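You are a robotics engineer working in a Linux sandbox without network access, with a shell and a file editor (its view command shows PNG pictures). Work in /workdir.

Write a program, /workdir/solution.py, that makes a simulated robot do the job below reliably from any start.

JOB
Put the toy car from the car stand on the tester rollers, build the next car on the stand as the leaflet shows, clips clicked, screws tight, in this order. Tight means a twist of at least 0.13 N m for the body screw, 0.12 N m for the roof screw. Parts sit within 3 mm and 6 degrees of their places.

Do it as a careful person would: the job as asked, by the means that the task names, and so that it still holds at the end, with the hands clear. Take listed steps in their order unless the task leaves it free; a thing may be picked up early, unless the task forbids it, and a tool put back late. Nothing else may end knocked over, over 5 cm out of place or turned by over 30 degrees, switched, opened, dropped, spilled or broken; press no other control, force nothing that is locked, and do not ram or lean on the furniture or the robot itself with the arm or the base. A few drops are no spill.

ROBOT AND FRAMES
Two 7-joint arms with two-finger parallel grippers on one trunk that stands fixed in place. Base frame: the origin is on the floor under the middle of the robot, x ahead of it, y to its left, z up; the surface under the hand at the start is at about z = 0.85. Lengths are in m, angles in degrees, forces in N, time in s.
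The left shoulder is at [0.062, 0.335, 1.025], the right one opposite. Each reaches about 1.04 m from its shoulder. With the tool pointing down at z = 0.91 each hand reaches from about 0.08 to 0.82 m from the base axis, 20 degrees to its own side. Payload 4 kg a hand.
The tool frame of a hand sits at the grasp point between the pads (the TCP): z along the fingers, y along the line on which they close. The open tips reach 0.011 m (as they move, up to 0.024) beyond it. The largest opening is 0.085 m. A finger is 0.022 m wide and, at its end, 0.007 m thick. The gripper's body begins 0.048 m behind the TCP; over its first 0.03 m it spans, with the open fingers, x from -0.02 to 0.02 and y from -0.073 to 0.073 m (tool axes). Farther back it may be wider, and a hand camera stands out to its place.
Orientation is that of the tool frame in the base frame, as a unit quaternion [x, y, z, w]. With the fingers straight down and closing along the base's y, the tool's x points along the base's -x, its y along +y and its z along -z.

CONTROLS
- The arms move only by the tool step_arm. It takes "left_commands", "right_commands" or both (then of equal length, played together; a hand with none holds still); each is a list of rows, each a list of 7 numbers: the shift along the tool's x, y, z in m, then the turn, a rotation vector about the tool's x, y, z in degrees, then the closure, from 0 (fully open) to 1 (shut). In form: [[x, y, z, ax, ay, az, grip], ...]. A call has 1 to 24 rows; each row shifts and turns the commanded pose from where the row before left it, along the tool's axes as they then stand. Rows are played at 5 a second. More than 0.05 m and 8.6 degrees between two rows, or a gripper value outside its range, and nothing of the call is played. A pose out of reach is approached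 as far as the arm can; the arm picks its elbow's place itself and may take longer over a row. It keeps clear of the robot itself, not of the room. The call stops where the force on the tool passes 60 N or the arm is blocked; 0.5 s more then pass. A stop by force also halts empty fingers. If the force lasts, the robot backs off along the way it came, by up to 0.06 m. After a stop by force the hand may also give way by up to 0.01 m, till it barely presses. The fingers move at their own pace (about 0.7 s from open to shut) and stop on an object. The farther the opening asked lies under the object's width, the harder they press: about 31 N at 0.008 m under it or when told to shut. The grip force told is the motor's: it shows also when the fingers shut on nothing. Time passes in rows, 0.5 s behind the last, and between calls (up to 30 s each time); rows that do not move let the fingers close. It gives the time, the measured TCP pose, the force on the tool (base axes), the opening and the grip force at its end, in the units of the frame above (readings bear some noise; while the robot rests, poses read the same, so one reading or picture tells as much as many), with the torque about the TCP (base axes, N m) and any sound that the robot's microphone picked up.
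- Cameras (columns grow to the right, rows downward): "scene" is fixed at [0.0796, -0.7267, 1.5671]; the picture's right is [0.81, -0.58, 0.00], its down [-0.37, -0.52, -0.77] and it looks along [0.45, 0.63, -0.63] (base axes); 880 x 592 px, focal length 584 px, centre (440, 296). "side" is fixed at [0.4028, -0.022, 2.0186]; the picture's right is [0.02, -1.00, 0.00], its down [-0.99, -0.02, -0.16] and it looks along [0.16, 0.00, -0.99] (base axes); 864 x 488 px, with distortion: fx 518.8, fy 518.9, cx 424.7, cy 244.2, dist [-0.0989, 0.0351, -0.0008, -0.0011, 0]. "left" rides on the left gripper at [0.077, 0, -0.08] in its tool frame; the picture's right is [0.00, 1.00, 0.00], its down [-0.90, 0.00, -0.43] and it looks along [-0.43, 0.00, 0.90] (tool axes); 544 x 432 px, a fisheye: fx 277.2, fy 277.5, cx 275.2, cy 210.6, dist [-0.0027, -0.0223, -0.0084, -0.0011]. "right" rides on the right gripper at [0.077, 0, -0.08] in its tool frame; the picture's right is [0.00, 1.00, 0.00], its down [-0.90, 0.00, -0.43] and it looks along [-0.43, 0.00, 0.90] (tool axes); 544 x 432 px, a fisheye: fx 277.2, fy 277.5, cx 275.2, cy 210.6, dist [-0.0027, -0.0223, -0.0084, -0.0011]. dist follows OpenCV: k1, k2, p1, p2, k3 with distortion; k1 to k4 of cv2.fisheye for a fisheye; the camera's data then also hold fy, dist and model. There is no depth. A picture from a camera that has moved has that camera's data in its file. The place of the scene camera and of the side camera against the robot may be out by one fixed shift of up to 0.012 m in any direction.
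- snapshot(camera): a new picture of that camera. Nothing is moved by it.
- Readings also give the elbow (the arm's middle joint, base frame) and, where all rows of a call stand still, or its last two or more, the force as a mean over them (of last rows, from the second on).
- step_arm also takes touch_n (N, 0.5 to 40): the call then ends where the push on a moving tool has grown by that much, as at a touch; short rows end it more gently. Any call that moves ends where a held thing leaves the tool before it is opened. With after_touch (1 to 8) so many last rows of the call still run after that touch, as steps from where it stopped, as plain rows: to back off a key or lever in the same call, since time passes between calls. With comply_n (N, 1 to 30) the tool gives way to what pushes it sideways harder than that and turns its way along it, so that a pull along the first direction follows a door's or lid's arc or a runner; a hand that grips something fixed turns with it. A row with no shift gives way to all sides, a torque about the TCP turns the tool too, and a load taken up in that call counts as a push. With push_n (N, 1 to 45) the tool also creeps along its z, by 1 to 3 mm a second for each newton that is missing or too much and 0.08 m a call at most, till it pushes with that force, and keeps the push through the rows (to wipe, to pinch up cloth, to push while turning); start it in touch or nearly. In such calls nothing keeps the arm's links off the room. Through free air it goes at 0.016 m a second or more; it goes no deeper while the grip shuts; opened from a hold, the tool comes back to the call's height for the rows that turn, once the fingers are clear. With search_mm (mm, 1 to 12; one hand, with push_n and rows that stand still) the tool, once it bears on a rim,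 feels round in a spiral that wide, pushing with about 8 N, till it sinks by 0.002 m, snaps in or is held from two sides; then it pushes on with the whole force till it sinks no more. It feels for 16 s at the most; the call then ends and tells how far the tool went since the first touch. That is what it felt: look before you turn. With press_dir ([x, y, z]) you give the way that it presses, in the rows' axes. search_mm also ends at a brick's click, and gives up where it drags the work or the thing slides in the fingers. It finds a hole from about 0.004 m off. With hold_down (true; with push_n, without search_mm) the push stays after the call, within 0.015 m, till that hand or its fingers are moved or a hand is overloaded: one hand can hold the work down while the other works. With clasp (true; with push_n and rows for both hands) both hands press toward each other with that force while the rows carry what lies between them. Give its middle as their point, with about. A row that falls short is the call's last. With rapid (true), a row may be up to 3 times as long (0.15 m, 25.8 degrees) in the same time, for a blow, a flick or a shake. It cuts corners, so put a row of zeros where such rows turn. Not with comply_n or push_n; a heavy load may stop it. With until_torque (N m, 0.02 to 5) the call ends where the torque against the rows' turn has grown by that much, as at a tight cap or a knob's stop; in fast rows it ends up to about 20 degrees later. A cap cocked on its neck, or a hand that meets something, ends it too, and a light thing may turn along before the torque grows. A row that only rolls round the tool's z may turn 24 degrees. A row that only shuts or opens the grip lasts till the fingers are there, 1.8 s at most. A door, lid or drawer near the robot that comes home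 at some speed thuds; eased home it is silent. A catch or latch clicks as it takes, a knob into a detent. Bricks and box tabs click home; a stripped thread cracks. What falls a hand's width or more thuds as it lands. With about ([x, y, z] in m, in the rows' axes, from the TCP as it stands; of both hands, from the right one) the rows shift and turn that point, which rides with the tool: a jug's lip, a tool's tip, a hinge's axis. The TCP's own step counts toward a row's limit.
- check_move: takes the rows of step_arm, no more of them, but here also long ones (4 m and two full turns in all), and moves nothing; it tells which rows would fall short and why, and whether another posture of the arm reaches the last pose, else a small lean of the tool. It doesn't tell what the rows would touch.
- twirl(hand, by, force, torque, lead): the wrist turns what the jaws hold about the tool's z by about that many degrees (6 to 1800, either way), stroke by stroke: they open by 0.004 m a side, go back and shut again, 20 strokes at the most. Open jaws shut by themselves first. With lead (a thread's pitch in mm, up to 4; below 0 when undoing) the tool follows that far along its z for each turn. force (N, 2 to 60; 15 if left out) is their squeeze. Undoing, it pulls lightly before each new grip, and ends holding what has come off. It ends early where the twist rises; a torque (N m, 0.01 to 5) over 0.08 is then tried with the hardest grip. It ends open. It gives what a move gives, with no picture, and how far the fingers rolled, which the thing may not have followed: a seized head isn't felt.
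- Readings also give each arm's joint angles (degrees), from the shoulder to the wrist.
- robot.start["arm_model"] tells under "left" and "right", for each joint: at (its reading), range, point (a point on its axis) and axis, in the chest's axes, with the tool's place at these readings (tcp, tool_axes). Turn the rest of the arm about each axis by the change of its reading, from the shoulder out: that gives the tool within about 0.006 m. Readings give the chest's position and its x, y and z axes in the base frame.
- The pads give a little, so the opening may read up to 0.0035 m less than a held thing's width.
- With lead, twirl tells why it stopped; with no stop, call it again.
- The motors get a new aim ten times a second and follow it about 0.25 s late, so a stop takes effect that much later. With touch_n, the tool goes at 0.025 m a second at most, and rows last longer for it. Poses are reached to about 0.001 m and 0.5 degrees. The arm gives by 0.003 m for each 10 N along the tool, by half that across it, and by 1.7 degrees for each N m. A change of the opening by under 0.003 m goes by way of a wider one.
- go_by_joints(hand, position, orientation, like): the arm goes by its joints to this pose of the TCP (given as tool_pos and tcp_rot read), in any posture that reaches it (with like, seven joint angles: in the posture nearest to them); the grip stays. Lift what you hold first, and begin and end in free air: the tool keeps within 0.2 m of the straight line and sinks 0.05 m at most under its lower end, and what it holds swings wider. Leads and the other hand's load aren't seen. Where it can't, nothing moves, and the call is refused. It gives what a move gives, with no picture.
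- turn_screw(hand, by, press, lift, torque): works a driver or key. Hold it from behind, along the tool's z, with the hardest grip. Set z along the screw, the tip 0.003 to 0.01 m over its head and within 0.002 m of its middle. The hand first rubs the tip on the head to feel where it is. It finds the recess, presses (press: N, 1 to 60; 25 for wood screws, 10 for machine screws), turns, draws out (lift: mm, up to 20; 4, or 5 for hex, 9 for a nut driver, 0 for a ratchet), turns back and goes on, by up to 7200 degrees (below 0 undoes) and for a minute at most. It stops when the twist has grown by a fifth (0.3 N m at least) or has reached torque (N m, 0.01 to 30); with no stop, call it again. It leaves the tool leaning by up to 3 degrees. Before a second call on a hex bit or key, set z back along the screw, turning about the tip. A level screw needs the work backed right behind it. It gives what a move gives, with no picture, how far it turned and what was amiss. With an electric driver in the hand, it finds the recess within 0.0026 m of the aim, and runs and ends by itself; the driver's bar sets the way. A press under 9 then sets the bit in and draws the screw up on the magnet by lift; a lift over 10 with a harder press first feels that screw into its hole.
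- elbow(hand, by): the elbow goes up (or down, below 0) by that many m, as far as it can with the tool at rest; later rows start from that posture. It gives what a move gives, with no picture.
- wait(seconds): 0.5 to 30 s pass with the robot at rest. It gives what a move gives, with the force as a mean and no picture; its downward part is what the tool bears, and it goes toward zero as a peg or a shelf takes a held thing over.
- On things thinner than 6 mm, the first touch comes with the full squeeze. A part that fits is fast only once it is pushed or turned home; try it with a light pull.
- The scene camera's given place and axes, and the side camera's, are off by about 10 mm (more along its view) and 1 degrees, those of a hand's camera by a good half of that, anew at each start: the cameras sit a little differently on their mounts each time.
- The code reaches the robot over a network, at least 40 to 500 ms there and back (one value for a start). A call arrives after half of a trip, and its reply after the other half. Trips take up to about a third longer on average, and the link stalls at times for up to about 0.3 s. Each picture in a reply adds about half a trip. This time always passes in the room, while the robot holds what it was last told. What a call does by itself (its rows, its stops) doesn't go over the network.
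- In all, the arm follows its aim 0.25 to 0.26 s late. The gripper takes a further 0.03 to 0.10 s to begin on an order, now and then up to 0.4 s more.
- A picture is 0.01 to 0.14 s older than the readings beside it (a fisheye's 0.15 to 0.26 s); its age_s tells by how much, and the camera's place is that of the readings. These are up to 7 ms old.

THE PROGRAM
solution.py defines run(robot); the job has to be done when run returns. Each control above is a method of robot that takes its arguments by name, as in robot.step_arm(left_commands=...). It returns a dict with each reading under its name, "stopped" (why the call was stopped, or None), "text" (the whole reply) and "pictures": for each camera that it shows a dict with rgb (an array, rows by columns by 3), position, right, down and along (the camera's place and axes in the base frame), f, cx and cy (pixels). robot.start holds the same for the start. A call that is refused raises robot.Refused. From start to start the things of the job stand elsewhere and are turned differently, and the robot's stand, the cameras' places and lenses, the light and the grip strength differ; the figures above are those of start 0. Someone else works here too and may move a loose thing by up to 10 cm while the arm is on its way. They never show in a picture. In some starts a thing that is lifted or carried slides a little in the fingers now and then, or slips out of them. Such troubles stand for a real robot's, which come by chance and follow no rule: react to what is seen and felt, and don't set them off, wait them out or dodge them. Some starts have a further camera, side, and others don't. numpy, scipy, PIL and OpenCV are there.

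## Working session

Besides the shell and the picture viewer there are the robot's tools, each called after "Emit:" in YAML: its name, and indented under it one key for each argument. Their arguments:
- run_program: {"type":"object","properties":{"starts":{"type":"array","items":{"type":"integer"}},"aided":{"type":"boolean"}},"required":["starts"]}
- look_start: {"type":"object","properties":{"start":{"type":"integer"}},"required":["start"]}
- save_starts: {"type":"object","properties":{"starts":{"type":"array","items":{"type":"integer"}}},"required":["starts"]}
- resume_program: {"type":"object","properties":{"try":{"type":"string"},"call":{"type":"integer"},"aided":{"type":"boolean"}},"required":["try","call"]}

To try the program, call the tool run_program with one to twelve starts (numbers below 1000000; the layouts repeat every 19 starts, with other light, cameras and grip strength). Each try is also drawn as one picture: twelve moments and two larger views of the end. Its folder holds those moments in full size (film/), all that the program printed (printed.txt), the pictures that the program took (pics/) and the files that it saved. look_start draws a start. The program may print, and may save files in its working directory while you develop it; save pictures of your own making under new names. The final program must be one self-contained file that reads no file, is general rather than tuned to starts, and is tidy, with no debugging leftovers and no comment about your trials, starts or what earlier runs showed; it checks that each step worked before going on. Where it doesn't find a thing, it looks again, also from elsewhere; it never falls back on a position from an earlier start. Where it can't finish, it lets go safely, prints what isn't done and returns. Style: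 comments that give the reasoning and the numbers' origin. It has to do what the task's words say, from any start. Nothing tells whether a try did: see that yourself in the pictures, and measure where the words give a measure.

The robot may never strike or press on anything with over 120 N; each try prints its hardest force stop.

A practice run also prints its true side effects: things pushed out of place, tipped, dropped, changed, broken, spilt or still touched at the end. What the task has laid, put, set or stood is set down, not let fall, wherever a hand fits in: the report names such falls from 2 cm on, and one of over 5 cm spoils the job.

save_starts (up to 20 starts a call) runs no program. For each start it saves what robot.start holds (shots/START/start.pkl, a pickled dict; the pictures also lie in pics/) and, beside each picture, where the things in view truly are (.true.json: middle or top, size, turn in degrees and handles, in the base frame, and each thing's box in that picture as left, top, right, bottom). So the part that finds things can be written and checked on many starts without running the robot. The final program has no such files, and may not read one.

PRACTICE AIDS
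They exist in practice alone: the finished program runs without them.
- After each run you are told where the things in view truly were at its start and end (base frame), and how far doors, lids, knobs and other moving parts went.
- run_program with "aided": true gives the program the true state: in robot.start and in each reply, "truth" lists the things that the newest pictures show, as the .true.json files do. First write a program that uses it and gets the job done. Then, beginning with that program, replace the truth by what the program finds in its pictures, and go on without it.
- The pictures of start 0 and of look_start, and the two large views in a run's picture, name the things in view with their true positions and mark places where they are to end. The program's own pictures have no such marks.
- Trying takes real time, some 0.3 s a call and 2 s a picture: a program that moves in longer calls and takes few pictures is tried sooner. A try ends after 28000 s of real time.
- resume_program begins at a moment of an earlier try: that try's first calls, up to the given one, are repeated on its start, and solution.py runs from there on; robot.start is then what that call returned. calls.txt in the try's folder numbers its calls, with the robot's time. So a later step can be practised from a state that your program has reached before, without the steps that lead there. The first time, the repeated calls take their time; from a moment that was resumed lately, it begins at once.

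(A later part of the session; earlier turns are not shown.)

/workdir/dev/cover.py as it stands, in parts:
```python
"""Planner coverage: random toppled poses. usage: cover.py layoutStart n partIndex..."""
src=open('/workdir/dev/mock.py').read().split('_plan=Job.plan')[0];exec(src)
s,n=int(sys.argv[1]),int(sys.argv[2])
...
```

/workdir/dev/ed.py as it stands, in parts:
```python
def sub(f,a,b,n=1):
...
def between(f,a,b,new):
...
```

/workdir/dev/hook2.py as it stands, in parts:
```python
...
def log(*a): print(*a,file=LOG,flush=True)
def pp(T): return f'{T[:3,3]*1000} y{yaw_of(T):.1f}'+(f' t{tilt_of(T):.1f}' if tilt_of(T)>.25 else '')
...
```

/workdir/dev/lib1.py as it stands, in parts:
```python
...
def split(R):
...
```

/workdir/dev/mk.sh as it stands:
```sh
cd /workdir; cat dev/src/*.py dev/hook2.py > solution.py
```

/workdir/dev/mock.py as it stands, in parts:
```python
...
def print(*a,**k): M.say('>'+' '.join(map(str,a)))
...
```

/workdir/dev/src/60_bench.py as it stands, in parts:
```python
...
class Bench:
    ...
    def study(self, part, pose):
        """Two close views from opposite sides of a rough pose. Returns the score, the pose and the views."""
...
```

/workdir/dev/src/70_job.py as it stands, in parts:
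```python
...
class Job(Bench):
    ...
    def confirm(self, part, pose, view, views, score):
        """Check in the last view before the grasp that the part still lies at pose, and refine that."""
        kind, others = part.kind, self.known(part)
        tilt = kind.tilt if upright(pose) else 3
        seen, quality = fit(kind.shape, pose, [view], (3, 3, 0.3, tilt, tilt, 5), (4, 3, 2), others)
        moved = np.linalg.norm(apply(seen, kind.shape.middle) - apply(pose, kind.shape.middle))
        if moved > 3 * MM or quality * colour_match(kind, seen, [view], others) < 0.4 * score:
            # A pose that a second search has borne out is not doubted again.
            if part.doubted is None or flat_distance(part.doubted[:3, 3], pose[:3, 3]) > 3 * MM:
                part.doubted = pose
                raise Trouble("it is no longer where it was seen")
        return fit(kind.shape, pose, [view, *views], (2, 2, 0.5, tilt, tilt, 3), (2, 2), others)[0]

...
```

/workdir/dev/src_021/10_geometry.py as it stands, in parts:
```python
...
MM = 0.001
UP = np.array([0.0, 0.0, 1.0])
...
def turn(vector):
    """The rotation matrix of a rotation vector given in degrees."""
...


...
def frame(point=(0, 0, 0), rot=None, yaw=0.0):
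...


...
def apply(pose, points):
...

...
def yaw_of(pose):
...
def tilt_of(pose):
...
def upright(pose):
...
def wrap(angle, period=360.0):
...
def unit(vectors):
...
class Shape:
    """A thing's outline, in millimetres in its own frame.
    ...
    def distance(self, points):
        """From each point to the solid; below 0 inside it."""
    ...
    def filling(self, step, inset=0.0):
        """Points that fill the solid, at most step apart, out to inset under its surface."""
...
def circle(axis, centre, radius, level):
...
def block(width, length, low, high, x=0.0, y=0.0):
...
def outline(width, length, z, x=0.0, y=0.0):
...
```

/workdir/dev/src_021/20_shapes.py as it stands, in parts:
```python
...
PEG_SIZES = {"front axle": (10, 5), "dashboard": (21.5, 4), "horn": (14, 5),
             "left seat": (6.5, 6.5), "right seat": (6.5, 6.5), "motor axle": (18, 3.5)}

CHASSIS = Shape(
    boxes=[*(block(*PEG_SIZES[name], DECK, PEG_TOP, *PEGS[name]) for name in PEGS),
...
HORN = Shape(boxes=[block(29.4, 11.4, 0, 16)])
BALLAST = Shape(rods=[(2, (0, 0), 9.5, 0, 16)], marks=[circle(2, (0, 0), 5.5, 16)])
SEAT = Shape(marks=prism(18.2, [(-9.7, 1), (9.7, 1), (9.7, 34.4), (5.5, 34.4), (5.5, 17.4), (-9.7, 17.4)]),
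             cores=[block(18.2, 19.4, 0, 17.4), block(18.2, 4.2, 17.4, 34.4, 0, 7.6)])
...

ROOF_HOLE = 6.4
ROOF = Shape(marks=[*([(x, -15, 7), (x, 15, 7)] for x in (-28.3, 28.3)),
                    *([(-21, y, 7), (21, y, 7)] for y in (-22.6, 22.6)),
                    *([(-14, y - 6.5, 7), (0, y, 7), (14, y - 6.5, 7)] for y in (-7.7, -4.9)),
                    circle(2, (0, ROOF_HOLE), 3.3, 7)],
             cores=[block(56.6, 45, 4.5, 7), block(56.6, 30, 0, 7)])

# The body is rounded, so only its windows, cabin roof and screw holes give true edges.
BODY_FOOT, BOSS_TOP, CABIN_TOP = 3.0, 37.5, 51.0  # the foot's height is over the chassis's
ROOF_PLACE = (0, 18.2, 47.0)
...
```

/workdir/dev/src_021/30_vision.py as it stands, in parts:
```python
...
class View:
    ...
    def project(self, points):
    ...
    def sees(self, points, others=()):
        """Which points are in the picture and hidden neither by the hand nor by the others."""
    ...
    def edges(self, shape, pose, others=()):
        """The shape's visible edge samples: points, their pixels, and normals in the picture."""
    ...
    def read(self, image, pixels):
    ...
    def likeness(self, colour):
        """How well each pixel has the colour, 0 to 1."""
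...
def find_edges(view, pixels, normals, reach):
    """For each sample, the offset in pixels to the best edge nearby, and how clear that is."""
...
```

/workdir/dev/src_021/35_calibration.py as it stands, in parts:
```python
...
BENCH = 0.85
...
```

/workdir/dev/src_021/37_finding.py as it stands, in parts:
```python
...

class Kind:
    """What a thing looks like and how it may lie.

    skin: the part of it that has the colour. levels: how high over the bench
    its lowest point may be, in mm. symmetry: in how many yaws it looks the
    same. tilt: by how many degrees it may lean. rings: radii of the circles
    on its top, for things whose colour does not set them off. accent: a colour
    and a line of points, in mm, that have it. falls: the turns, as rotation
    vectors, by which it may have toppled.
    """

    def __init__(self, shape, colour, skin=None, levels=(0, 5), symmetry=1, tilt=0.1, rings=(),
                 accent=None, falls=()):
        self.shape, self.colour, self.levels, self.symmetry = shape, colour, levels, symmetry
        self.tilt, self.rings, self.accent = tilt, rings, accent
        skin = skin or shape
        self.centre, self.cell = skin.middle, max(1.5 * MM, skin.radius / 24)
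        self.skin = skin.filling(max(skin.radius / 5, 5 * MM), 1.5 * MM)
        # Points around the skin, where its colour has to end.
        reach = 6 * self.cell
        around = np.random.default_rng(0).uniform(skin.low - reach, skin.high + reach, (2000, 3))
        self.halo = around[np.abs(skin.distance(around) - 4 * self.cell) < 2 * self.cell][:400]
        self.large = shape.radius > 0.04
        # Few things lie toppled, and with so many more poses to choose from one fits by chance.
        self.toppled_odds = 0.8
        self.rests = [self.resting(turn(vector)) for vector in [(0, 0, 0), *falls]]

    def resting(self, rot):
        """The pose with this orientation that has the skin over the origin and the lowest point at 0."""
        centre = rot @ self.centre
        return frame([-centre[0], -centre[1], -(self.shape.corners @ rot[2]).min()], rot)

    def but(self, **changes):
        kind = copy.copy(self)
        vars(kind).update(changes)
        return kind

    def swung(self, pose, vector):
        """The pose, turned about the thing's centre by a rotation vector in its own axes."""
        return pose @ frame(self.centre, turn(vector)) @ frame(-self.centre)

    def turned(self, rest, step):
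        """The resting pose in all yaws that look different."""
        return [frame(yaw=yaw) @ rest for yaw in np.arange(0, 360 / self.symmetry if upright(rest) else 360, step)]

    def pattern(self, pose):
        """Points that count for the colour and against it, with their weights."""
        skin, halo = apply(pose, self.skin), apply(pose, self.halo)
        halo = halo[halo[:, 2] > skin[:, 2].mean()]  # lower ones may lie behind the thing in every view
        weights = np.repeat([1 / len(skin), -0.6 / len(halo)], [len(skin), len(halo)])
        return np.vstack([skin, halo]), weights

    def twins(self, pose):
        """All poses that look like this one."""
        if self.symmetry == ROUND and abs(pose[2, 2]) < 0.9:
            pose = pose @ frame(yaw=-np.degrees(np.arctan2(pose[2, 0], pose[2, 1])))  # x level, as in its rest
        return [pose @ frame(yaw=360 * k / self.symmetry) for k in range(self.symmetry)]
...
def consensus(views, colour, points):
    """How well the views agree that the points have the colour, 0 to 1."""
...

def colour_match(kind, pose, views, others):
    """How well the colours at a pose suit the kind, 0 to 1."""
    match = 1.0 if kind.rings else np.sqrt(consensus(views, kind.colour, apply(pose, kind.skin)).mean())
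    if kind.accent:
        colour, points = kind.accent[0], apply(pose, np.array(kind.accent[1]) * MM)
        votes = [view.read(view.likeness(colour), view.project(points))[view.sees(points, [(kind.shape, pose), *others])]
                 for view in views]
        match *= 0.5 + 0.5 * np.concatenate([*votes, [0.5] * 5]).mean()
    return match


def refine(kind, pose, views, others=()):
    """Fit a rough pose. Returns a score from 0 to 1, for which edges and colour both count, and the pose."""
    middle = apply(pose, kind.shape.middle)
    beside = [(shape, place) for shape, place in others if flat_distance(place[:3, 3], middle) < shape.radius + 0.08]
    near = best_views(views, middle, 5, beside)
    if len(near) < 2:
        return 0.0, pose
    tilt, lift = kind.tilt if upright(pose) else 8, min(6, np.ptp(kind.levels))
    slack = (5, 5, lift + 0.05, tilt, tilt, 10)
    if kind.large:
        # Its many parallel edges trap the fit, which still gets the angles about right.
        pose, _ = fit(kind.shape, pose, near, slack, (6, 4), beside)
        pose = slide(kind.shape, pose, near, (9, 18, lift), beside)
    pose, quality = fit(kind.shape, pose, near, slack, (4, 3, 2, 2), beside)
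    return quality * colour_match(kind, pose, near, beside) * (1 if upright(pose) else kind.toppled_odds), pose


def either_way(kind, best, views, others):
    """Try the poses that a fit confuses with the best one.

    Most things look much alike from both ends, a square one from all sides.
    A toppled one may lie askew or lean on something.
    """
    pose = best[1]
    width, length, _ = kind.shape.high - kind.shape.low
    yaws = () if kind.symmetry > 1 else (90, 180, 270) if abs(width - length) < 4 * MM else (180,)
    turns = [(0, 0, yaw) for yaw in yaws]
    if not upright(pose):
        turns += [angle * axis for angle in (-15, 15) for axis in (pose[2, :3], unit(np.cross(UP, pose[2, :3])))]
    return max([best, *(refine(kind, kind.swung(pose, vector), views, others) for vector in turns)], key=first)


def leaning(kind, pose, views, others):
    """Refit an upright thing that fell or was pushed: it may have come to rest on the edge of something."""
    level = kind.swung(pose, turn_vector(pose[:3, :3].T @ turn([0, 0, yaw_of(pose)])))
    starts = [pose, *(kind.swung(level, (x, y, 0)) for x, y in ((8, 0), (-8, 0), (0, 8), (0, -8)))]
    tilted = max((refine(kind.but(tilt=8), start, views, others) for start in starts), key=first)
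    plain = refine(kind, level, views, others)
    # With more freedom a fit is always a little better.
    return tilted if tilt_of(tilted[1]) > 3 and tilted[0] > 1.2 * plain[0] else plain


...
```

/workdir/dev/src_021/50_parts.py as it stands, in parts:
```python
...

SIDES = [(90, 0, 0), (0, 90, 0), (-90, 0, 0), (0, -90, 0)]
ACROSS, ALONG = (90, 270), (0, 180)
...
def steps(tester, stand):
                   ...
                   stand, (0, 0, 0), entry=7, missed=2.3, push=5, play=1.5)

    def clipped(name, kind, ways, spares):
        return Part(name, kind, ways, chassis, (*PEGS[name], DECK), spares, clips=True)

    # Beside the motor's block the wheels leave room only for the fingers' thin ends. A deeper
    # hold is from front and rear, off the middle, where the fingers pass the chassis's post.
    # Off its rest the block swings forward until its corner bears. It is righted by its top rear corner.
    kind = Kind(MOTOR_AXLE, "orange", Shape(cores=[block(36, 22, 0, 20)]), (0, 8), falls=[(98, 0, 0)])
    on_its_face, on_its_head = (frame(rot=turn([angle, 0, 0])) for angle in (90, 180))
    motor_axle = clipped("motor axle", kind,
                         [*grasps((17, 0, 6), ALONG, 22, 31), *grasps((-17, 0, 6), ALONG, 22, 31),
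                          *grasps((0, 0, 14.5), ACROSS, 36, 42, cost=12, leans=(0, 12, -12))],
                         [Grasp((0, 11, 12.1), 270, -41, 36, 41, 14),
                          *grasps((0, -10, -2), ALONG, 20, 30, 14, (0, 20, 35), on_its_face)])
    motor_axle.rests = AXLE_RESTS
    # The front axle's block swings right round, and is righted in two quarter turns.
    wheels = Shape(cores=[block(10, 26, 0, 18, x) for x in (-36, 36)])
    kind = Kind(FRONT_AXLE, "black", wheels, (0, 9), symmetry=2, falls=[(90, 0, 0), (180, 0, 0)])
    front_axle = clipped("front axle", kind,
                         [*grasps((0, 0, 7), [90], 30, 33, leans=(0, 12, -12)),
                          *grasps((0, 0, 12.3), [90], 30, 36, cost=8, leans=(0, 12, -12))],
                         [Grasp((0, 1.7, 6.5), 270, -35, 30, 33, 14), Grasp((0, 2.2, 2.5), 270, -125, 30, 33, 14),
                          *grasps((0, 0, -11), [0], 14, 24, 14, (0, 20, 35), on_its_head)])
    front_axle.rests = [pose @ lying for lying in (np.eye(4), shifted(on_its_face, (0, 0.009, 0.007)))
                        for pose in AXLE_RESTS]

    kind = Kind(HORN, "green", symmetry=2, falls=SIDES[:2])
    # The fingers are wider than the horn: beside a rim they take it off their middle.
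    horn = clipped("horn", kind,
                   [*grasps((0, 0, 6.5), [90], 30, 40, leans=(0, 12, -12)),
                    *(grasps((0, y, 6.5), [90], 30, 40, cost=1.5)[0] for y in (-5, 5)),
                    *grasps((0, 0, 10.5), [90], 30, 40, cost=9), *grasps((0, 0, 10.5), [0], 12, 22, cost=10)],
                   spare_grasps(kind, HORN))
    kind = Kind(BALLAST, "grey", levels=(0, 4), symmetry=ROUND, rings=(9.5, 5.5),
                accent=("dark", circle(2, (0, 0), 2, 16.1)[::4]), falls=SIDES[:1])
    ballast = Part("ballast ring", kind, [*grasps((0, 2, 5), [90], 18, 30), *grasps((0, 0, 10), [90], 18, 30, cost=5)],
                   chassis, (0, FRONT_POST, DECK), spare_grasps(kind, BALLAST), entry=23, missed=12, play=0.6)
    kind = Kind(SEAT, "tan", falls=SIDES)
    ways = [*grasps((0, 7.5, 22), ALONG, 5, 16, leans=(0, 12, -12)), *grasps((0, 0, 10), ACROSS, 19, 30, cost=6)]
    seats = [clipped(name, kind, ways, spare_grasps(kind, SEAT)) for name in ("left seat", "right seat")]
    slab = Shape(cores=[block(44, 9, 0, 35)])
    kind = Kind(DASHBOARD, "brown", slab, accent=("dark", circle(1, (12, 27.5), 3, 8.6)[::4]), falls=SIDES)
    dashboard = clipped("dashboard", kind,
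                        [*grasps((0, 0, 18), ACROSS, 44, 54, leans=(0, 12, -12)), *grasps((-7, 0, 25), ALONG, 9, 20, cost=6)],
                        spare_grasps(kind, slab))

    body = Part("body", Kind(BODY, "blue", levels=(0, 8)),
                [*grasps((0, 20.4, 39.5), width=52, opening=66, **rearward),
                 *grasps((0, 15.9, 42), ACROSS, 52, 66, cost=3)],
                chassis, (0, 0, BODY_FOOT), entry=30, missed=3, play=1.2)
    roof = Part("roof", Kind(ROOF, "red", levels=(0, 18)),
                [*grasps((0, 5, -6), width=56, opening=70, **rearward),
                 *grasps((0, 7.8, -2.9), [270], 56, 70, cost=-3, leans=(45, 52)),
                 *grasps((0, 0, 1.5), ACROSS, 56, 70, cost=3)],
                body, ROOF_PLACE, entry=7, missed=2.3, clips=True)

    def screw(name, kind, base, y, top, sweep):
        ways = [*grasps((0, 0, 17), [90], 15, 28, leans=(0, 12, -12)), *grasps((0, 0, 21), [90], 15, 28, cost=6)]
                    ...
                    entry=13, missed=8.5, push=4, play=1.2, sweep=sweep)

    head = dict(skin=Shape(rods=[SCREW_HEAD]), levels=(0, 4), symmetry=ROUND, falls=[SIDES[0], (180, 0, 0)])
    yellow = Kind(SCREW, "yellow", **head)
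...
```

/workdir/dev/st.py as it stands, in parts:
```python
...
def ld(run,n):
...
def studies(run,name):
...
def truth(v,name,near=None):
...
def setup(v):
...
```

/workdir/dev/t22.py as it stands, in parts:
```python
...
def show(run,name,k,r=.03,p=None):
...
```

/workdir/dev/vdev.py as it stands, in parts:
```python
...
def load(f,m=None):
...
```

View /workdir/dev/a.png

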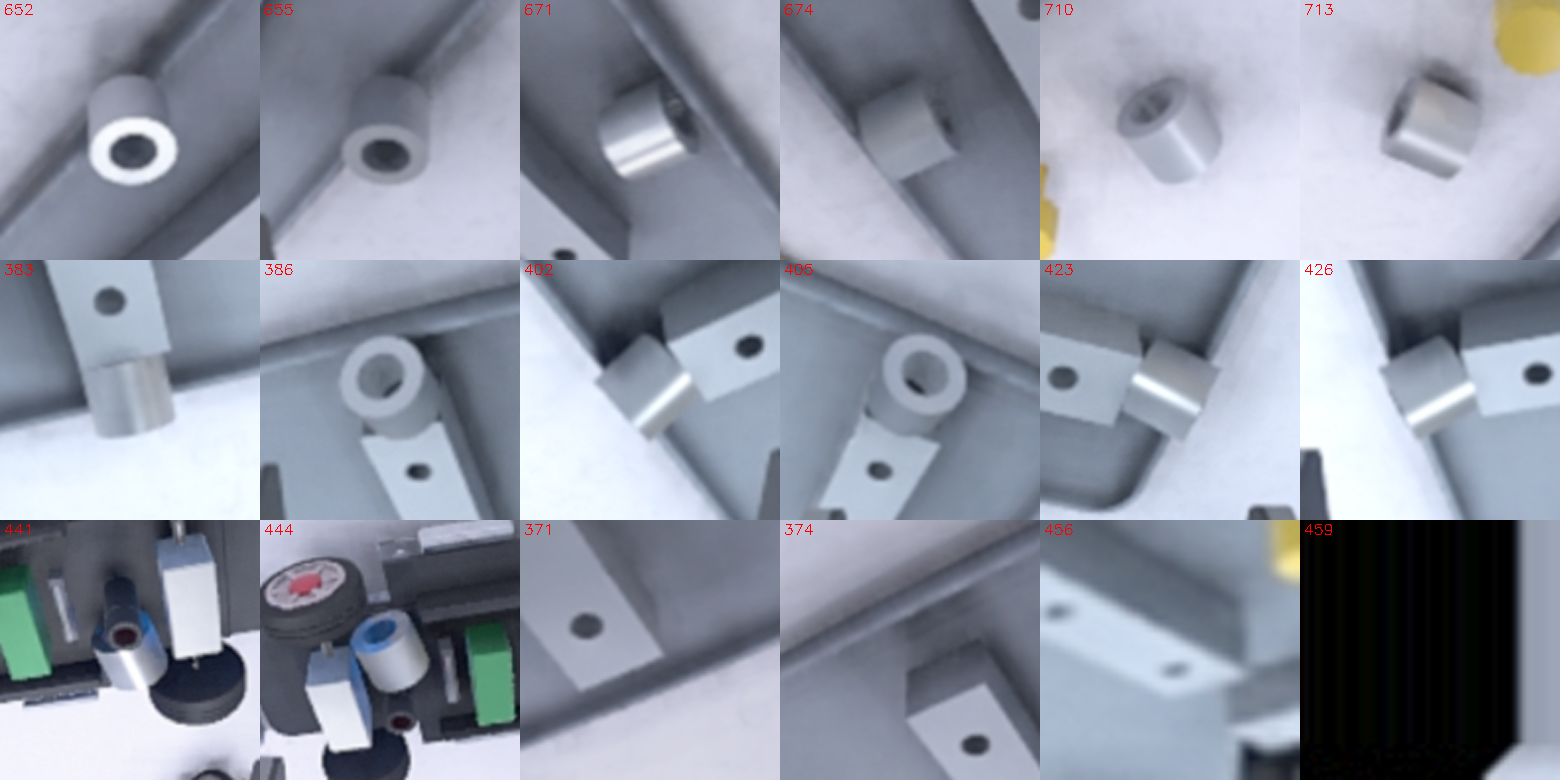

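```bash
cd /workdir; awk '/^#6[7-9][0-9] |^#70[0-9] /' runs/021_start62/log.txt | grep -v snap | sed -E 's/F \[.*\] Tz.* J / J /; s/ +/ /g' | cut -c1-150; grep -c "out of reach" runs/0{19,20,21}*/log.txt | grep -v ":0"; grep -h "out of reach," runs/02*/log.txt | sed -E 's/.*J (\[[^]]*\]).*can: /\1 /; s/ +/ /g' | cut -c1-130
```

```text
#670 1503s l [489.3 36.6 930.8] y-120.8 [-12.4 7.6] J [ 34 35 13 82 -24 68 -72] 
#672 1509s l [485.9 28.2 945.1] y69.4 [11. -6.2] J [ 32 37 -18 77 24 73 55] 
#673 1510s l [485.2 28.2 932.2] y59.3 [12.5 -7.3] J [ 33 38 -19 78 27 72 62] 
#675 1518s l [462.8 28.4 912.8] y178.9 [ -1. -45.] J [ 97 36 56 124 53 8 -106] 
#677 1522s l [463.8 28.1 900.8] y178.9 [ -1. -45.6] J [ 98 39 57 125 62 4 -117] 
#678 1525s l [463.4 27.3 899.6] y178.9 [ -0.8 -45.6] J [ 98 39 57 125 66 5 -121] 
#679 1528s l [462.1 27.6 900.4] y179.0 [ -1.1 -46.1] J [ 99 40 59 125 66 3 -121] the left forearm leant on something, up to 22 N
#680 1531s l {'touch_n': 5} [462.5 27.8 881.5] y178.9 [ -1. -46.1] J [ 75 32 22 125 97 26 -149] the left forearm leant on something, up to 5 N
#681 1533s l [462.4 27.7 881.8] y179.0 [ -1. -46.1] J [ 75 32 22 125 97 26 -149] 
#682 1534s l [462.1 27.1 905. ] y179.0 [ -1.1 -46.1] J [ 75 29 22 124 89 27 -139] <true-est [0.3 0. 0.3] y-180 t90> 
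#683 1539s l [407.2 198.3 900.4] y89.9 [-45. 0.3] J [ -4 29 14 122 122 -64 -30] <true-est [-0.1 -0. 0.1] y-177 t91> 
#684 1542s l {'touch_n': 3} [407.3 198.9 878.5] y89.9 [-45. 0.3] J [ -5 32 13 123 120 -62 -26] <true-est [-0.2 -0.1 -0.3] y-177 t91> TOUCH
#685 1543s l [406.7 198. 878.4] y89.9 [-45. 0.3] J [ -5 32 13 123 120 -62 -26] 
#686 1546s l [406.4 198.5 923.7] y89.9 [-45. 0.3] J [ -4 26 14 121 125 -66 -34] 
#687 1550s l [596.1 250.6 998.9] y25.7 [-0.4 0.7] J [ 21 35 25 68 165 -80 -23] 
#689 1556s l [596.4 248.8 999.7] y-156.0 [ 0.3 -0.4] J [ 43 54 87 70 125 -99 -175] 
#690 1557s l [595.7 248.7 999.6] y-154.7 [ 0.4 -0.3] J [ 44 56 91 70 122 -101 -175] 
#692 1560s l [482.9 215.8 957.4] y-134.6 [-7.5 4.1] J [ 52 70 112 95 112 -117 -175] left hand out of reach, approached as far as the arm can: row 5 (r
#693 1561s l [483.9 217.7 963.3] y-134.6 [-7.5 4.2] J [ 52 69 112 94 112 -118 -176] left hand out of reach, approached as far as the arm can: row 2 (r
#694 1563s l [ 593.6 250.1 1000.6] y-154.5 [ 0. -0.7] J [ 43 62 101 71 114 -108 -171] 
#696 1569s l [ 594.6 248.8 1000.7] y27.0 [-0.2 -0.1] J [ 39 44 66 70 140 -89 -7] 
#697 1570s l [ 594.6 248.3 1000.4] y25.5 [-0.2 -0.1] J [ 39 44 66 70 140 -89 -6] 
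#699 1574s l [403.2 176.5 930.1] y59.3 [12.6 -7.8] J [ 90 47 93 112 142 -66 -44] 
#701 1580s l [407.5 186.1 944.6] y-130.2 [-9.3 -1.7] J [ 67 66 116 114 117 -108 -176] 
#702 1581s l [407. 186.5 943.9] y-125.4 [-10. -1.4] J [ 63 72 122 114 114 -117 -176] left hand out of reach, approached as far as the arm can: row 1 (
#703 1582s l [405.6 190. 961.9] y-125.9 [-10.1 -1.3] J [ 63 70 123 113 116 -118 -175] left hand out of reach, approached as far as the arm can: row 3 
#704 1585s l [594.6 247.4 997.9] y-154.5 [-0.1 -0.5] J [ 44 62 100 71 114 -107 -172] 
#706 1590s l [595. 248.9 999.5] y27.1 [-0.4 0.3] J [ 39 45 66 70 140 -89 -7] 
#707 1592s l [594.9 248.8 999.5] y25.8 [-0.4 0.3] J [ 39 45 66 70 140 -89 -6] 
#709 1596s l [406. 175.4 927.8] y59.6 [12.4 -7.7] J [ 90 47 92 112 141 -66 -44] 
runs/019_start47/log.txt:12
runs/021_start62/log.txt:8
[ 52 70 112 95 112 -117 -175] row 5 (row 5: joint 6, 7 at its end (1 is at the shoulder); short by 0.036 m and 7.0 degrees)
[ 52 69 112 94 112 -118 -176] row 2 (row 2: joint 6, 7 at its end (1 is at the shoulder); short by 0.015 m and 0.0 degrees)
[ 63 72 122 114 114 -117 -176] row 1 (row 1: joint 6, 7 at its end (1 is at the shoulder); short by 0.001 m and 3.0 degrees)
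[ 63 70 123 113 116 -118 -175] row 3 (row 3: joint 6, 7 at its end (1 is at the shoulder); short by 0.014 m and 0.0 degrees)
```

```bash
cd /workdir; python3 - <<'E'
import pickle,glob,re,numpy as np
f=glob.glob('shots/*/start.pkl')[0];d=pickle.load(open(f,'rb'))
for j in d['arm_model']['left']['joints'] if 'joints' in d['arm_model']['left'] else d['arm_model']['left']: print(j)
for side in 'lr':
    J=[]
    for f in glob.glob('runs/02*/log.txt'):
        for l in open(f):
            m=re.match(r'#\d+ \d+s '+side+r' .* J \[([^]]*)\]',l)
            if m: J.append(list(map(int,m[1].split())))
    J=np.array(J);print(side,len(J));print(np.percentile(J,[0,.1,1,10,50,90,99,99.9,100],axis=0).round().astype(int))
E
```

```text
at
range
point
axis
slides
tcp
tool_axes
l 6625
[[-162  -78 -151   17 -110 -118 -176]
 [-148  -75 -135   24  -97 -107 -173]
 [ -55    0  -78   30  -54   38 -134]
 [  -8   24  -33   42  -24   55  -85]
 [  19   40    2   70    0   75  -20]
 [  54   55   35  102   24   91  102]
 [  76   62   74  125   51  106  150]
 [  99   76  102  143  140  112  167]
 [ 118   85  123  144  168  118  172]]
r 1674
[[-110  -42 -117   22 -119  -48 -152]
 [ -98  -40 -108   24 -116  -46 -150]
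 [ -67  -33  -85   29  -87  -19 -133]
 [ -29    1  -23   46  -47   21  -72]
 [  30   31   12   88   -7   53   34]
 [  54   56   46  121   19   93  141]
 [  81   67   79  135   41  107  164]
 [ 103   72   88  139   57  111  167]
 [ 107   73  105  140   71  112  170]]
```

```bash
cd /workdir; python3 - <<'E'
exec(open('dev/ed.py').read())
f='37_finding.py'
between(f,'class Kind:','    def resting(self','''class Kind:
    """What a thing looks like and how it may lie.

    skin: the part of it that has the colour. levels: how high over the bench
    its lowest point may be, in mm. symmetry: in how many yaws it looks the
    same. tilt: by how many degrees it may lean. rings: radii of the circles
    on its top, for things whose colour does not set them off. accent: a colour
    and a line of points, in mm, that have it. signs: lines that tell its top
    from its foot. falls: the turns, as rotation vectors, by which it may have
    toppled. pivot: a point, in mm, on an axle along x about which it swings.
    """

    def __init__(self, shape, colour, skin=None, levels=(0, 5), symmetry=1, tilt=0.1, rings=(),
                 accent=None, signs=(), falls=(), pivot=None):
        self.shape, self.colour, self.levels, self.symmetry = shape, colour, levels, symmetry
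        self.tilt, self.rings, self.accent = tilt, rings, accent
        self.signs = Shape(marks=signs) if signs else None
        skin = skin or shape
        self.centre, self.cell = skin.middle, max(1.5 * MM, skin.radius / 24)
        self.skin = skin.filling(max(skin.radius / 5, 5 * MM), 1.5 * MM)
        # Points around the skin, where its colour has to end.
        reach = 6 * self.cell
        around = np.random.default_rng(0).uniform(skin.low - reach, skin.high + reach, (2000, 3))
        self.halo = around[np.abs(skin.distance(around) - 4 * self.cell) < 2 * self.cell][:400]
        self.large = shape.radius > 0.04
        # Few things lie toppled, and with so many more poses to choose from one fits by chance.
        self.toppled_odds = 0.8
        self.rests = sorted((self.resting(turn(vector)) for vector in [(0, 0, 0), *falls]), key=tilt_of)
        if pivot is None:
            size = skin.high - skin.low
            self.guises = self.turns_about(self.centre, [rot for rot in Rotation.create_group("O").as_matrix()
                                                         if np.abs(np.abs(rot) @ size - size).max() < 5.5 * MM])
        else:
            self.guises = self.turns_about(np.array(pivot) * MM, [turn([swing, 0, 0]) @ turn([0, 0, yaw])
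                                                                  for swing in range(0, 360, 30) for yaw in (0, 180)])

    def turns_about(self, point, rots):
        """The turns about a point, as poses, without those that the symmetry makes the same."""
        kept = [np.eye(3)]
        for rot in rots:
            if all(tilt_of(other.T @ rot) > 1 or abs(wrap(yaw_of(other.T @ rot), 360 / self.symmetry)) > 1 for other in kept):
                kept.append(rot)
        return [frame(point, rot) @ frame(-point) for rot in kept[1:]]

    def may_lie(self, pose):
        """Whether a pose is within 50 degrees of a way in which the thing lies still."""
        return max(twin[2, :3] @ rest[2, :3] for twin in self.twins(pose) for rest in self.rests) > 0.64

''')
between(f,'def colour_match(','def refine(','''def resemblance(kind, pose, views, others):
    """How well colours and signs at a pose suit the kind: about 1 if they do, more if its signs show."""
    match = 1.0 if kind.rings else np.sqrt(consensus(views, kind.colour, apply(pose, kind.skin)).mean())
    screens = [(kind.shape, pose), *others]
    undecided = [0.5] * 5  # so that a few samples cannot turn the vote
    if kind.accent:
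        colour, points = kind.accent[0], apply(pose, np.array(kind.accent[1]) * MM)
        votes = [view.read(view.likeness(colour), view.project(points))[view.sees(points, screens)] for view in views]
        match *= 0.5 + 0.5 * np.concatenate([*votes, undecided]).mean()
    if kind.signs:
        samples = [(view, *view.edges(kind.signs, pose, screens)[1:]) for view in views]
        votes = [find_edges(*sample, 1)[1] for sample in samples if len(sample[1])]
        match *= 0.6 + 0.8 * np.concatenate([*votes, undecided]).mean()
    return match


''')
sub(f,'quality * colour_match(','quality * resemblance(')
between(f,'def either_way(','def leaning(','''def either_way(kind, best, views, others):
    """Try the poses that a fit confuses with the best one.

    Most things look much alike from both ends or on their head, a square one
    from all sides. A toppled one may lie askew or lean on something.
    """
    guises = filter(kind.may_lie, (best[1] @ guise for guise in kind.guises))
    best = max([best, *(refine(kind, pose, views, others) for pose in guises)], key=first)
    pose = best[1]
    axes = () if upright(pose) else (pose[2, :3], unit(np.cross(UP, pose[2, :3])))
    askew = (kind.swung(pose, angle * axis) for angle in (-15, 15) for axis in axes)
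    return max([best, *(refine(kind, pose, views, others) for pose in askew)], key=first)


''')
sub('70_job.py','colour_match(','resemblance(',2)
for g in ('dev/hook2.py','dev/mock.py'):
    s=open(g).read().replace('colour_match','resemblance');open(g,'w').write(s)
f='20_shapes.py'
sub(f,'''CHASSIS = Shape(''','''
def socket(name):
    """The rim of the slot in a part's foot that takes its peg."""
    return [outline(*np.add(PEG_SIZES[name], 0.6), 0)]


CHASSIS = Shape(''')
sub(f,'marks=[circle(2, (0, 0), 5.5, 16)])','marks=[circle(2, (0, 0), 5.5, z) for z in (0, 16)])')
between(f,'ROOF_HOLE = 6.4','# The body is rounded','''ROOF_HOLE = 6.4
CHEVRON = [[(-14, y - 6.5, 7), (0, y, 7), (14, y - 6.5, 7)] for y in (-7.7, -4.9)]
# The lines of its underside lie a little inward, where they do not show from above.
ROOF = Shape(marks=[*([(x, -15, z), (x, 15, z)] for x, z in ((-28.3, 7), (28.3, 7), (-27.8, 4.5), (27.8, 4.5))),
                    *([(-21, y, z), (21, y, z)] for y, z in ((-22.6, 7), (22.6, 7), (-22, 4.5), (22, 4.5))),
                    *(circle(2, (0, ROOF_HOLE), 3.3, z) for z in (4.5, 7)), *CHEVRON],
             cores=[block(56.6, 45, 4.5, 7), *(block(2.6, 30, 0, 7, x) for x in (-27, 27))])

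''')
f='50_parts.py'
sub(f,'''(0, 8), falls=[(98, 0, 0)])''','''(0, 8), signs=socket("motor axle"),
                falls=[(swing, 0, 0) for swing in (98, 176, -143, -90)], pivot=(0, 4, 4))''')
sub(f,'''symmetry=2, falls=[(90, 0, 0), (180, 0, 0)])''','''symmetry=2, signs=socket("front axle"),
                falls=[SIDES[0], HEAD], pivot=(0, 0, 4))''')
sub(f,'''symmetry=2, falls=SIDES[:2])''','''symmetry=2, signs=socket("horn"), falls=[*SIDES[:2], HEAD])''')
sub(f,'''Kind(SEAT, "tan", falls=SIDES)''','''Kind(SEAT, "tan", signs=socket("left seat"), falls=[*SIDES, (132, 0, 0)])''')
sub(f,'''8.6)[::4]), falls=SIDES)''','''8.6)[::4]),
                signs=socket("dashboard"), falls=[*SIDES, HEAD])''')
sub(f,'falls=[SIDES[0], (180, 0, 0)])','falls=[SIDES[0], HEAD])')
sub(f,'Kind(ROOF, "red", levels=(0, 18))','Kind(ROOF, "red", levels=(0, 18), signs=CHEVRON, falls=[(80, 0, 0), HEAD])')
sub(f,'''SIDES = [(90, 0, 0), (0, 90, 0), (-90, 0, 0), (0, -90, 0)]''','''SIDES, HEAD = [(90, 0, 0), (0, 90, 0), (-90, 0, 0), (0, -90, 0)], (180, 0, 0)  # turns onto a side and onto the head''')
E
cat > dev/t23.py <<'E'
"""replay studies offline: t23.py name run..."""
exec(open('/workdir/dev/st.py').read())
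import time
def parse(s):
    m=re.search(r'\[\s*([-\d.]+)\s+([-\d.]+)\s+([-\d.]+)\s*\] y([-\d.]+)(?: t([\d.]+))?',s);return np.array(list(map(float,m.groups()[:3])))*MM,float(m[4]),float(m[5] or 0)
def vs(v,name,shape,T):
    c=apply(T,shape.middle);x=truth(v,name,c)
    return f"<{(np.array(x['centre'])-c)@T[:3,:3]*1000} y{wrap(x.get('yaw',0)-yaw_of(T)):.0f} t{x.get('tilt',0)}>" if x else ''
class B(Bench):
    def __init__(s,views):
        T=setup(views[0]);s.T=T;s.things=[t for k,t in T.items() if k!='stand'];s.views=views
    def looks_at(s,*a): return s.views
name=sys.argv[1]
for run in sys.argv[2:]:
    run,*ks=run.split(':');run=glob.glob(f'/workdir/runs/*_start{run}')[0].split('/')[-1];S=studies(run,name)
    for k,(ns,l) in enumerate(S):
        if ks and str(k) not in ks: continue
        V=[ld(run,n) for n in ns];b=B(V);part=b.T[name];p,y,t=parse(l)
        if k: part.upset,part.kind=True,part.kind.but(toppled_odds=.92)
        x=truth(V[0],name,p)
        c=np.array(x['centre']) if x and np.linalg.norm(np.array(x['centre'])-p)<.05 else p+[0,0,.012]
        g=frame([*(c[:2]+[.004,-.003]),p[2] if t<25 else max(BENCH,p[2]-.012)],yaw=y)
        if k==0 or t<25: g=frame(p,yaw=y)
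        t0=time.time();s,T,_=b.study(part,g)
        print(run,k,'was',re.search(r' (\d\.\d\d) ',l)[1],f't{t:.0f}',re.search('<.*',l)[0][10:] if '<' in l else '','NOW',f'{s:.2f}',pp(T),'up',T[2,:3],vs(V[0],name,part.shape,T),f'{time.time()-t0:.0f}s',flush=True)
E
(python3 dev/t23.py 'motor axle' 59:0:1:2:3 60 62 63:1:2 65:1:2:3 57 > /tmp/a.txt &  python3 dev/t23.py 'horn' 62 58 59 61 >/tmp/b.txt; python3 dev/t23.py dashboard 62:0:1:2 58 61 64 >>/tmp/b.txt; python3 dev/t23.py roof 59:0:1 60:0:1:2 61 >>/tmp/b.txt;python3 dev/t23.py 'front body screw' 63:0:1:2:3 65 >>/tmp/b.txt; wait); cat /tmp/a.txt /tmp/b.txt | sed -E 's/ +/ /g; s/^02._start//'
```

```text
59 0 was 0.52 t0 [ 0.3 -3.9 5.9] y1 t0> NOW 0.51 [ 438.69 -125.09 869.15] yaw -1.27 tilt 0.03 up [0. 0. 1.] <[ 0.31 -3.9 5.85] y1 t0> 0s
59 1 was 0.35 t10 [ 1.5 -1.7 -4.8] y3 t109> NOW 0.62 [454.62 -86.36 872.81] yaw 8.73 tilt 109.01 up [ 0.1 0.94 -0.33] <[-0.11 -4.45 6.36] y-7 t109> 7s
59 2 was 0.41 t110 [ 0. -2.4 6. ] y-178 t148> NOW 0.69 [ 468.24 -105.6 876.97] yaw -20.81 tilt 149.11 up [ 0.01 -0.51 -0.86] <[ 0.13 -3.61 6.22] y3 t148> 4s
59 3 was 0.40 t98 [-0.3 -2. 6.7] y-179 t148> NOW 0.67 [ 467.8 -106.2 876.94] yaw -18.59 tilt 143.58 up [ 0. -0.59 -0.8 ] <[ 0.43 -3.22 6.54] y1 t148> 4s
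60 0 was 0.51 t0 [ 0.5 -3.8 6. ] y1 t0> NOW 0.51 [488.48 -75.18 869.05] yaw -1.07 tilt 0.07 up [-0. -0. 1.] <[ 0.5 -3.82 5.95] y1 t0> 0s
60 1 was 0.48 t11 [-0.1 -3.6 5.9] y1 t11> NOW 0.48 [536.98 23.34 864.16] yaw 0.50 tilt 10.63 up [-0.05 0.18 0.98] <[ 0.56 -3.56 5.96] y1 t11> 7s
62 0 was 0.53 t0 [ 0.3 -3.8 6. ] y1 t0> NOW 0.53 [ 438.7 -125.21 869.01] yaw -1.04 tilt 0.03 up [0. 0. 1.] <[ 0.29 -3.78 5.99] y1 t0> 0s
62 1 was 0.55 t8 [ 0.1 -3.9 5.8] y-0 t9> NOW 0.55 [477.31 -29.81 864.25] yaw 4.02 tilt 8.56 up [-0.05 0.14 0.99] <[ 0.08 -3.86 5.85] y-0 t9> 6s
62 2 was 0.54 t11 [ 0.3 -4.3 6. ] y1 t11> NOW 0.54 [483.85 -24.05 864.25] yaw 5.17 tilt 10.62 up [-0.06 0.17 0.98] <[ 0.35 -4.32 6. ] y1 t11> 6s
63 1 was 0.36 t8 [-1.9 -6.9 -1.5] y1 t109> NOW 0.41 [553.6 -47.49 875.18] yaw 158.62 tilt 136.64 up [-0.1 0.68 -0.73] <[-0.58 -7.09 1.7 ] y-163 t109> 5s
63 2 was 0.51 t109 [ 0.1 -4. 6.8] y-6 t109> NOW 0.66 [555.76 -35.8 872.49] yaw 1.37 tilt 108.96 up [ 0.1 0.94 -0.32] <[ 0.08 -3.98 6.81] y-6 t109> 4s
65 1 was 0.37 t61 [-0.6 -4.3 7. ] y-179 t142> NOW 0.60 [650.8 413.65 872.47] yaw -157.09 tilt 140.78 up [ 0. -0.63 -0.77] <[ 0.2 -3.97 5.62] y2 t142> 3s
65 2 was 0.41 t0 [ 0.1 -4.1 3.9] y-179 t90> NOW 0.61 [538.12 157.98 883.42] yaw 176.09 tilt 91.38 up [-0.01 -1. -0.02] <[ 0.33 -3.83 6.05] y-0 t90> 5s
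65 3 was 0.42 t0 [ 0.2 -5.5 4.9] y-179 t90> NOW 0.62 [538.26 158.42 882.98] yaw 173.17 tilt 90.61 up [ 0. -1. -0.01] <[ 0.02 -4.13 6.5 ] y1 t90> 3s
57 0 was 0.54 t0 [ 0.2 -4. 6. ] y-0 t0> NOW 0.54 [ 488.85 -174.99 868.99] yaw 0.06 tilt 0.03 up [0. 0. 1.] <[ 0.15 -4. 6.01] y-0 t0> 0s
57 1 was 0.40 t0 [ 0.2 -4.7 8. ] y-1 t6> NOW 0.56 [ 500.59 -177.54 870.59] yaw 0.29 tilt 5.91 up [0.1 0.02 0.99] <[ 0.46 -4.24 6.43] y-0 t6> 4s
57 2 was 0.42 t1 [-1.1 -4.5 6. ] y-1 t6> NOW 0.57 [ 499.91 -177.61 870.75] yaw 1.29 tilt 5.98 up [0.1 0.02 0.99] <[ 0.14 -4.2 6.29] y-0 t6> 3s
57 3 was 0.43 t1 [-0.3 -4.5 6.1] y-1 t6> NOW 0.58 [ 498.66 -177.63 870.97] yaw 1.26 tilt 5.87 up [0.1 0. 0.99] <[ 0.36 -4.32 6.04] y-0 t6> 4s
57 4 was 0.00 t0 [ 26. -34.8 9.9] y-39 t97> NOW 0.67 [601.47 -12.64 863.71] yaw -49.54 tilt 98.96 up [ 0.02 0.99 -0.16] <[ 0.14 -4.16 5.96] y-1 t97> 4s
57 5 was 0.33 t0 [ 0.7 -4.4 -5.2] y1 t97> NOW 0.64 [601.48 -12.51 863.31] yaw -50.11 tilt 98.33 up [ 0.01 0.99 -0.14] <[ 0.31 -3.86 5.98] y-1 t97> 3s
57 6 was 0.34 t0 [ 0.8 -4.7 -5.5] y0 t97> NOW 0.64 [601.49 -12.44 863.67] yaw -50.01 tilt 98.66 up [ 0.01 0.99 -0.15] <[ 0.34 -4.16 6.09] y-1 t97> 4s
57 7 was 0.31 t0 [ 0.1 -6.5 -5.7] y1 t97> NOW 0.62 [610.45 -6.36 863.32] yaw -51.58 tilt 98.60 up [-0. 0.99 -0.15] <[-0.08 -3.7 6.83] y1 t97> 3s
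57 8 was 0.33 t0 [ 0.5 -5.5 -5.2] y1 t97> NOW 0.64 [610.28 -6.43 863.46] yaw -50.94 tilt 98.20 up [ 0.01 0.99 -0.14] <[ 0.03 -3.94 6.66] y-0 t97> 4s
57 9 was 0.31 t0 [ 0.6 -5.2 -5.7] y1 t97> NOW 0.63 [610.45 -6.41 863.49] yaw -51.78 tilt 98.63 up [-0.01 0.99 -0.15] <[-0.13 -3.87 6.81] y1 t97> 4s
57 10 was 0.31 t0 [ 0.4 -5.4 -5.4] y-0 t97> NOW 0.63 [610.3 -6.59 863.44] yaw -50.57 tilt 98.09 up [ 0.01 0.99 -0.14] <[-0.25 -3.95 6.59] y-0 t97> 4s
57 11 was 0.32 t0 [ 0.5 -5.3 -5.4] y1 t97> NOW 0.62 [610.55 -6.51 863.21] yaw -51.04 tilt 98.41 up [ 0.01 0.99 -0.15] <[-0.25 -3.63 6.79] y0 t97> 4s
57 12 was 0.30 t0 [ 0.2 -5.7 -5.9] y-0 t97> NOW 0.65 [610.66 -6.56 863.36] yaw -50.79 tilt 98.02 up [ 0.02 0.99 -0.14] <[-0.31 -3.83 6.87] y-0 t97> 5s
57 13 was 0.33 t0 [ 0.5 -5.6 -5.7] y0 t97> NOW 0.63 [610.42 -6.29 863.59] yaw -50.81 tilt 98.19 up [ 0.01 0.99 -0.14] <[-0.02 -4.04 6.89] y-0 t97> 5s
57 14 was 0.31 t0 [ 0.5 -5.4 -5.4] y1 t97> NOW 0.64 [610.33 -6.54 863.33] yaw -51.74 tilt 98.43 up [-0.01 0.99 -0.15] <[-0.14 -3.77 6.62] y1 t97> 4s
57 15 was 0.33 t0 [ 0.4 -5.8 -5.7] y-0 t97> NOW 0.65 [610.52 -6.28 863.66] yaw -51.27 tilt 98.24 up [ 0. 0.99 -0.14] <[-0.06 -4.09 6.97] y0 t97> 4s
62 0 was 0.75 t0 [ 0.3 -0.2 0.5] y180 t0> NOW 0.75 [425.61 275.86 849.51] yaw 55.15 tilt 0.00 up [ 0. -0. 1.] <[ 0.34 -0.24 0.49] y180 t0> 0s
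62 1 was 0.43 t89 [-4.3 -0.3 -0.2] y-179 t90> NOW 0.85 [429.68 275.27 856.1 ] yaw -110.14 tilt 90.84 up [-0. 1. -0.01] <[0.07 0.02 0.15] y-1 t90> 0s
62 2 was 0.68 t90 [-0.2 -0. 0.4] y179 t90> NOW 0.69 [382.26 293.42 856.03] yaw -0.63 tilt 89.95 up [ 0.01 -1. 0. ] <[-0.24 0.04 -0.42] y-179 t90> 1s
62 3 was 0.74 t0 [-0.2 -0.5 0.4] y0 t180> NOW 0.93 [385.59 299.41 865.69] yaw 75.74 tilt 178.28 up [-0.02 0.02 -1. ] <[-0.22 0.45 -0.3 ] y104 t180> 1s
62 4 was 0.74 t0 [-0.1 0.5 0.3] y-180 t180> NOW 0.93 [384.04 300.39 865.73] yaw -51.99 tilt 178.68 up [ 0.01 -0.02 -1. ] <[-0.12 -0.45 -0.26] y-128 t180> 1s
62 5 was 0.70 t0 [-0.2 0.4 0.2] y180 t180> NOW 0.88 [384.08 301.58 865.84] yaw 66.34 tilt 179.15 up [-0.01 0.01 -1. ] <[ 0.17 0.36 -0.16] y114 t180> 1s
58 0 was 0.74 t0 [ 0.5 0.2 -0. ] y0 t0> NOW 0.74 [462.47 207.71 850.04] yaw 3.74 tilt 0.00 up [ 0. -0. 1.] <[ 0.54 0.25 -0.04] y0 t0> 1s
58 1 was 0.55 t132 [-0.3 -2. -0.6] y166 t49> NOW 0.48 [622.51 283.22 899.32] yaw 134.38 tilt 65.12 up [-0.1 0.9 0.42] <[0.02 0.58 1.88] y3 t49> 1s
58 2 was 0.67 t0 [ 0.5 -0. -0. ] y-0 t0> NOW 0.67 [537.62 318.63 850.01] yaw 45.45 tilt 0.00 up [-0. 0. 1.] <[ 0.53 -0.02 -0.01] y-0 t0> 1s
59 0 was 0.75 t0 [0.1 0. 0.2] y-1 t0> NOW 0.75 [271.91 55.99 849.83] yaw -6.37 tilt 0.00 up [ 0. -0. 1.] <[0.09 0.02 0.17] y-1 t0> 0s
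61 0 was 0.68 t0 [ 0.1 -0.1 0.2] y-0 t0> NOW 0.69 [473.07 -12.15 853.73] yaw 172.43 tilt 0.01 up [-0. -0. 1.] <[ 0.09 -0.14 0.27] y-0 t0> 0s
62 0 was 0.63 t0 [-0.3 -0.2 -0.2] y-1 t0> NOW 0.63 [ 354.75 -240.08 853.97] yaw 109.59 tilt 0.01 up [-0. -0. 1.] 1s
62 1 was 0.36 t0 [359.5 124.2 3.2] y-117 t0> NOW 0.62 [511.09 105.79 884.91] yaw -72.14 tilt 179.65 up [-0.01 0. -1. ] 2s
62 2 was 0.37 t0 [359.8 123.2 3.4] y-117 t0> NOW 0.65 [511. 105.73 884.76] yaw -16.51 tilt 179.77 up [-0. 0. -1.] 2s
58 0 was 0.57 t0 [ 0.2 0.1 -0.8] y-0 t0> NOW 0.57 [ 379.06 -104.99 854.53] yaw -150.77 tilt 0.01 up [ 0. -0. 1.] <[ 0.16 0.07 -0.78] y-0 t0> 1s
61 0 was 0.55 t0 [ 0.1 -0.1 -0.3] y-0 t0> NOW 0.55 [ 269.72 -212.99 850.09] yaw 122.39 tilt 0.01 up [-0. 0. 1.] <[ 0.07 -0.16 -0.34] y-0 t0> 2s
64 0 was 0.58 t0 [ 0.5 -0.2 -0.2] y0 t0> NOW 0.58 [ 274.83 -310.13 849.97] yaw 128.82 tilt 0.02 up [ 0. -0. 1.] <[ 0.47 -0.18 -0.22] y0 t0> 2s
59 0 was 0.75 t0 [ 0.5 -0.1 -0.1] y-0 t0> NOW 0.96 [ 349.55 -322.87 865.6 ] yaw 0.11 tilt 0.01 up [-0. -0. 1.] <[ 0.45 -0.13 -0.1 ] y-0 t0> 1s
59 1 was 0.53 t12 [-0.7 0.1 4.4] y-180 t168> NOW 0.44 [531.13 86.5 856.35] yaw -112.42 tilt 167.34 up [ 0.2 -0.09 -0.98] <[-2.01 4.46 -8.06] y130 t168> 1s
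60 0 was 0.74 t0 [ 0.4 -0.3 -0.1] y-0 t0> NOW 0.99 [ 398.65 -272.69 865.57] yaw 0.03 tilt 0.01 up [-0. -0. 1.] <[ 0.35 -0.31 -0.07] y-0 t0> 1s
60 1 was 0.27 t9 [-2. 0.1 -1.5] y7 t22> NOW 0.33 [500.89 -44.82 872.63] yaw 136.09 tilt 158.75 up [-0.35 -0.09 -0.93] <[-0.98 5.48 1.3 ] y-152 t22> 2s
60 2 was 0.69 t22 [-0.1 0.1 0.5] y-2 t22> NOW 0.36 [498.32 -49.11 872.5 ] yaw 28.86 tilt 162.72 up [ 0.28 -0.11 -0.95] <[0.01 0.27 1.18] y-45 t22> 1s
61 0 was 0.77 t0 [ 0.2 -0.3 0.4] y-0 t0> NOW 1.03 [ 348.82 -322.72 865.1 ] yaw 0.10 tilt 0.01 up [0. 0. 1.] <[ 0.18 -0.28 0.4 ] y-0 t0> 1s
63 0 was 0.69 t0 [-0.2 0. 0.7] y113 t0> NOW 0.70 [596.17 102.98 849.18] yaw -0.65 tilt 0.01 up [ 0. -0. 1.] <[-0.17 0.01 0.72] y113 t0> 1s
63 1 was 0.49 t85 [ 0.5 -0.5 15.7] y3 t90> NOW 0.35 [577.23 291.02 855.3 ] yaw -123.40 tilt 73.35 up [-0. 0.96 0.29] <[-1.11 -3.11 2.23] y175 t90> 2s
63 2 was 0.49 t86 [ 0. -0.5 16.4] y1 t90> NOW 0.35 [538.75 294.67 852.57] yaw -174.12 tilt 76.09 up [0.01 0.97 0.24] <[ 0.9 2.01 -3.86] y174 t90> 1s
63 3 was 0.49 t90 [ 0.5 -0.1 15.9] y90 t90> NOW 0.40 [559.54 351.83 894.34] yaw -91.87 tilt 175.64 up [ 0. -0.08 -1. ] <[-0.21 0.86 16.26] y157 t0> 0s
65 0 was 0.75 t0 [ 0.6 -0.2 -0.1] y-109 t0> NOW 0.75 [362.36 49.21 849.99] yaw 4.82 tilt 0.00 up [-0. 0. 1.] <[ 0.62 -0.26 -0.09] y-111 t0> 0s
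65 1 was 0.48 t77 [-0.2 -0.2 15.7] y0 t100> NOW 0.61 [391.38 101.1 866.42] yaw -83.19 tilt 100.04 up [-0.01 -0.98 -0.17] <[-0.29 -0.18 0.83] y1 t100> 1s
65 2 was 0.48 t86 [ 0.5 -0.7 15.4] y1 t90> NOW 0.30 [437.28 202.38 858.24] yaw 88.90 tilt 92.87 up [-1. -0.05 -0.05] <[ 0.18 -0.45 7.55] y-87 t90> 1s
65 3 was 0.63 t90 [-0.5 -0.6 0.5] y180 t90> NOW 0.41 [433.81 209.52 862.25] yaw 1.21 tilt 91.89 up [ 0. -1. -0.03] <[3.51 4.78 0.47] y2 t90> 1s
65 4 was 0.71 t0 [0.3 0.6 0.3] y160 t0> NOW 0.71 [435.42 231.21 849.62] yaw -2.94 tilt 0.00 up [ 0. -0. 1.] <[ 0.59 -0.18 0.28] y78 t0> 1s
```

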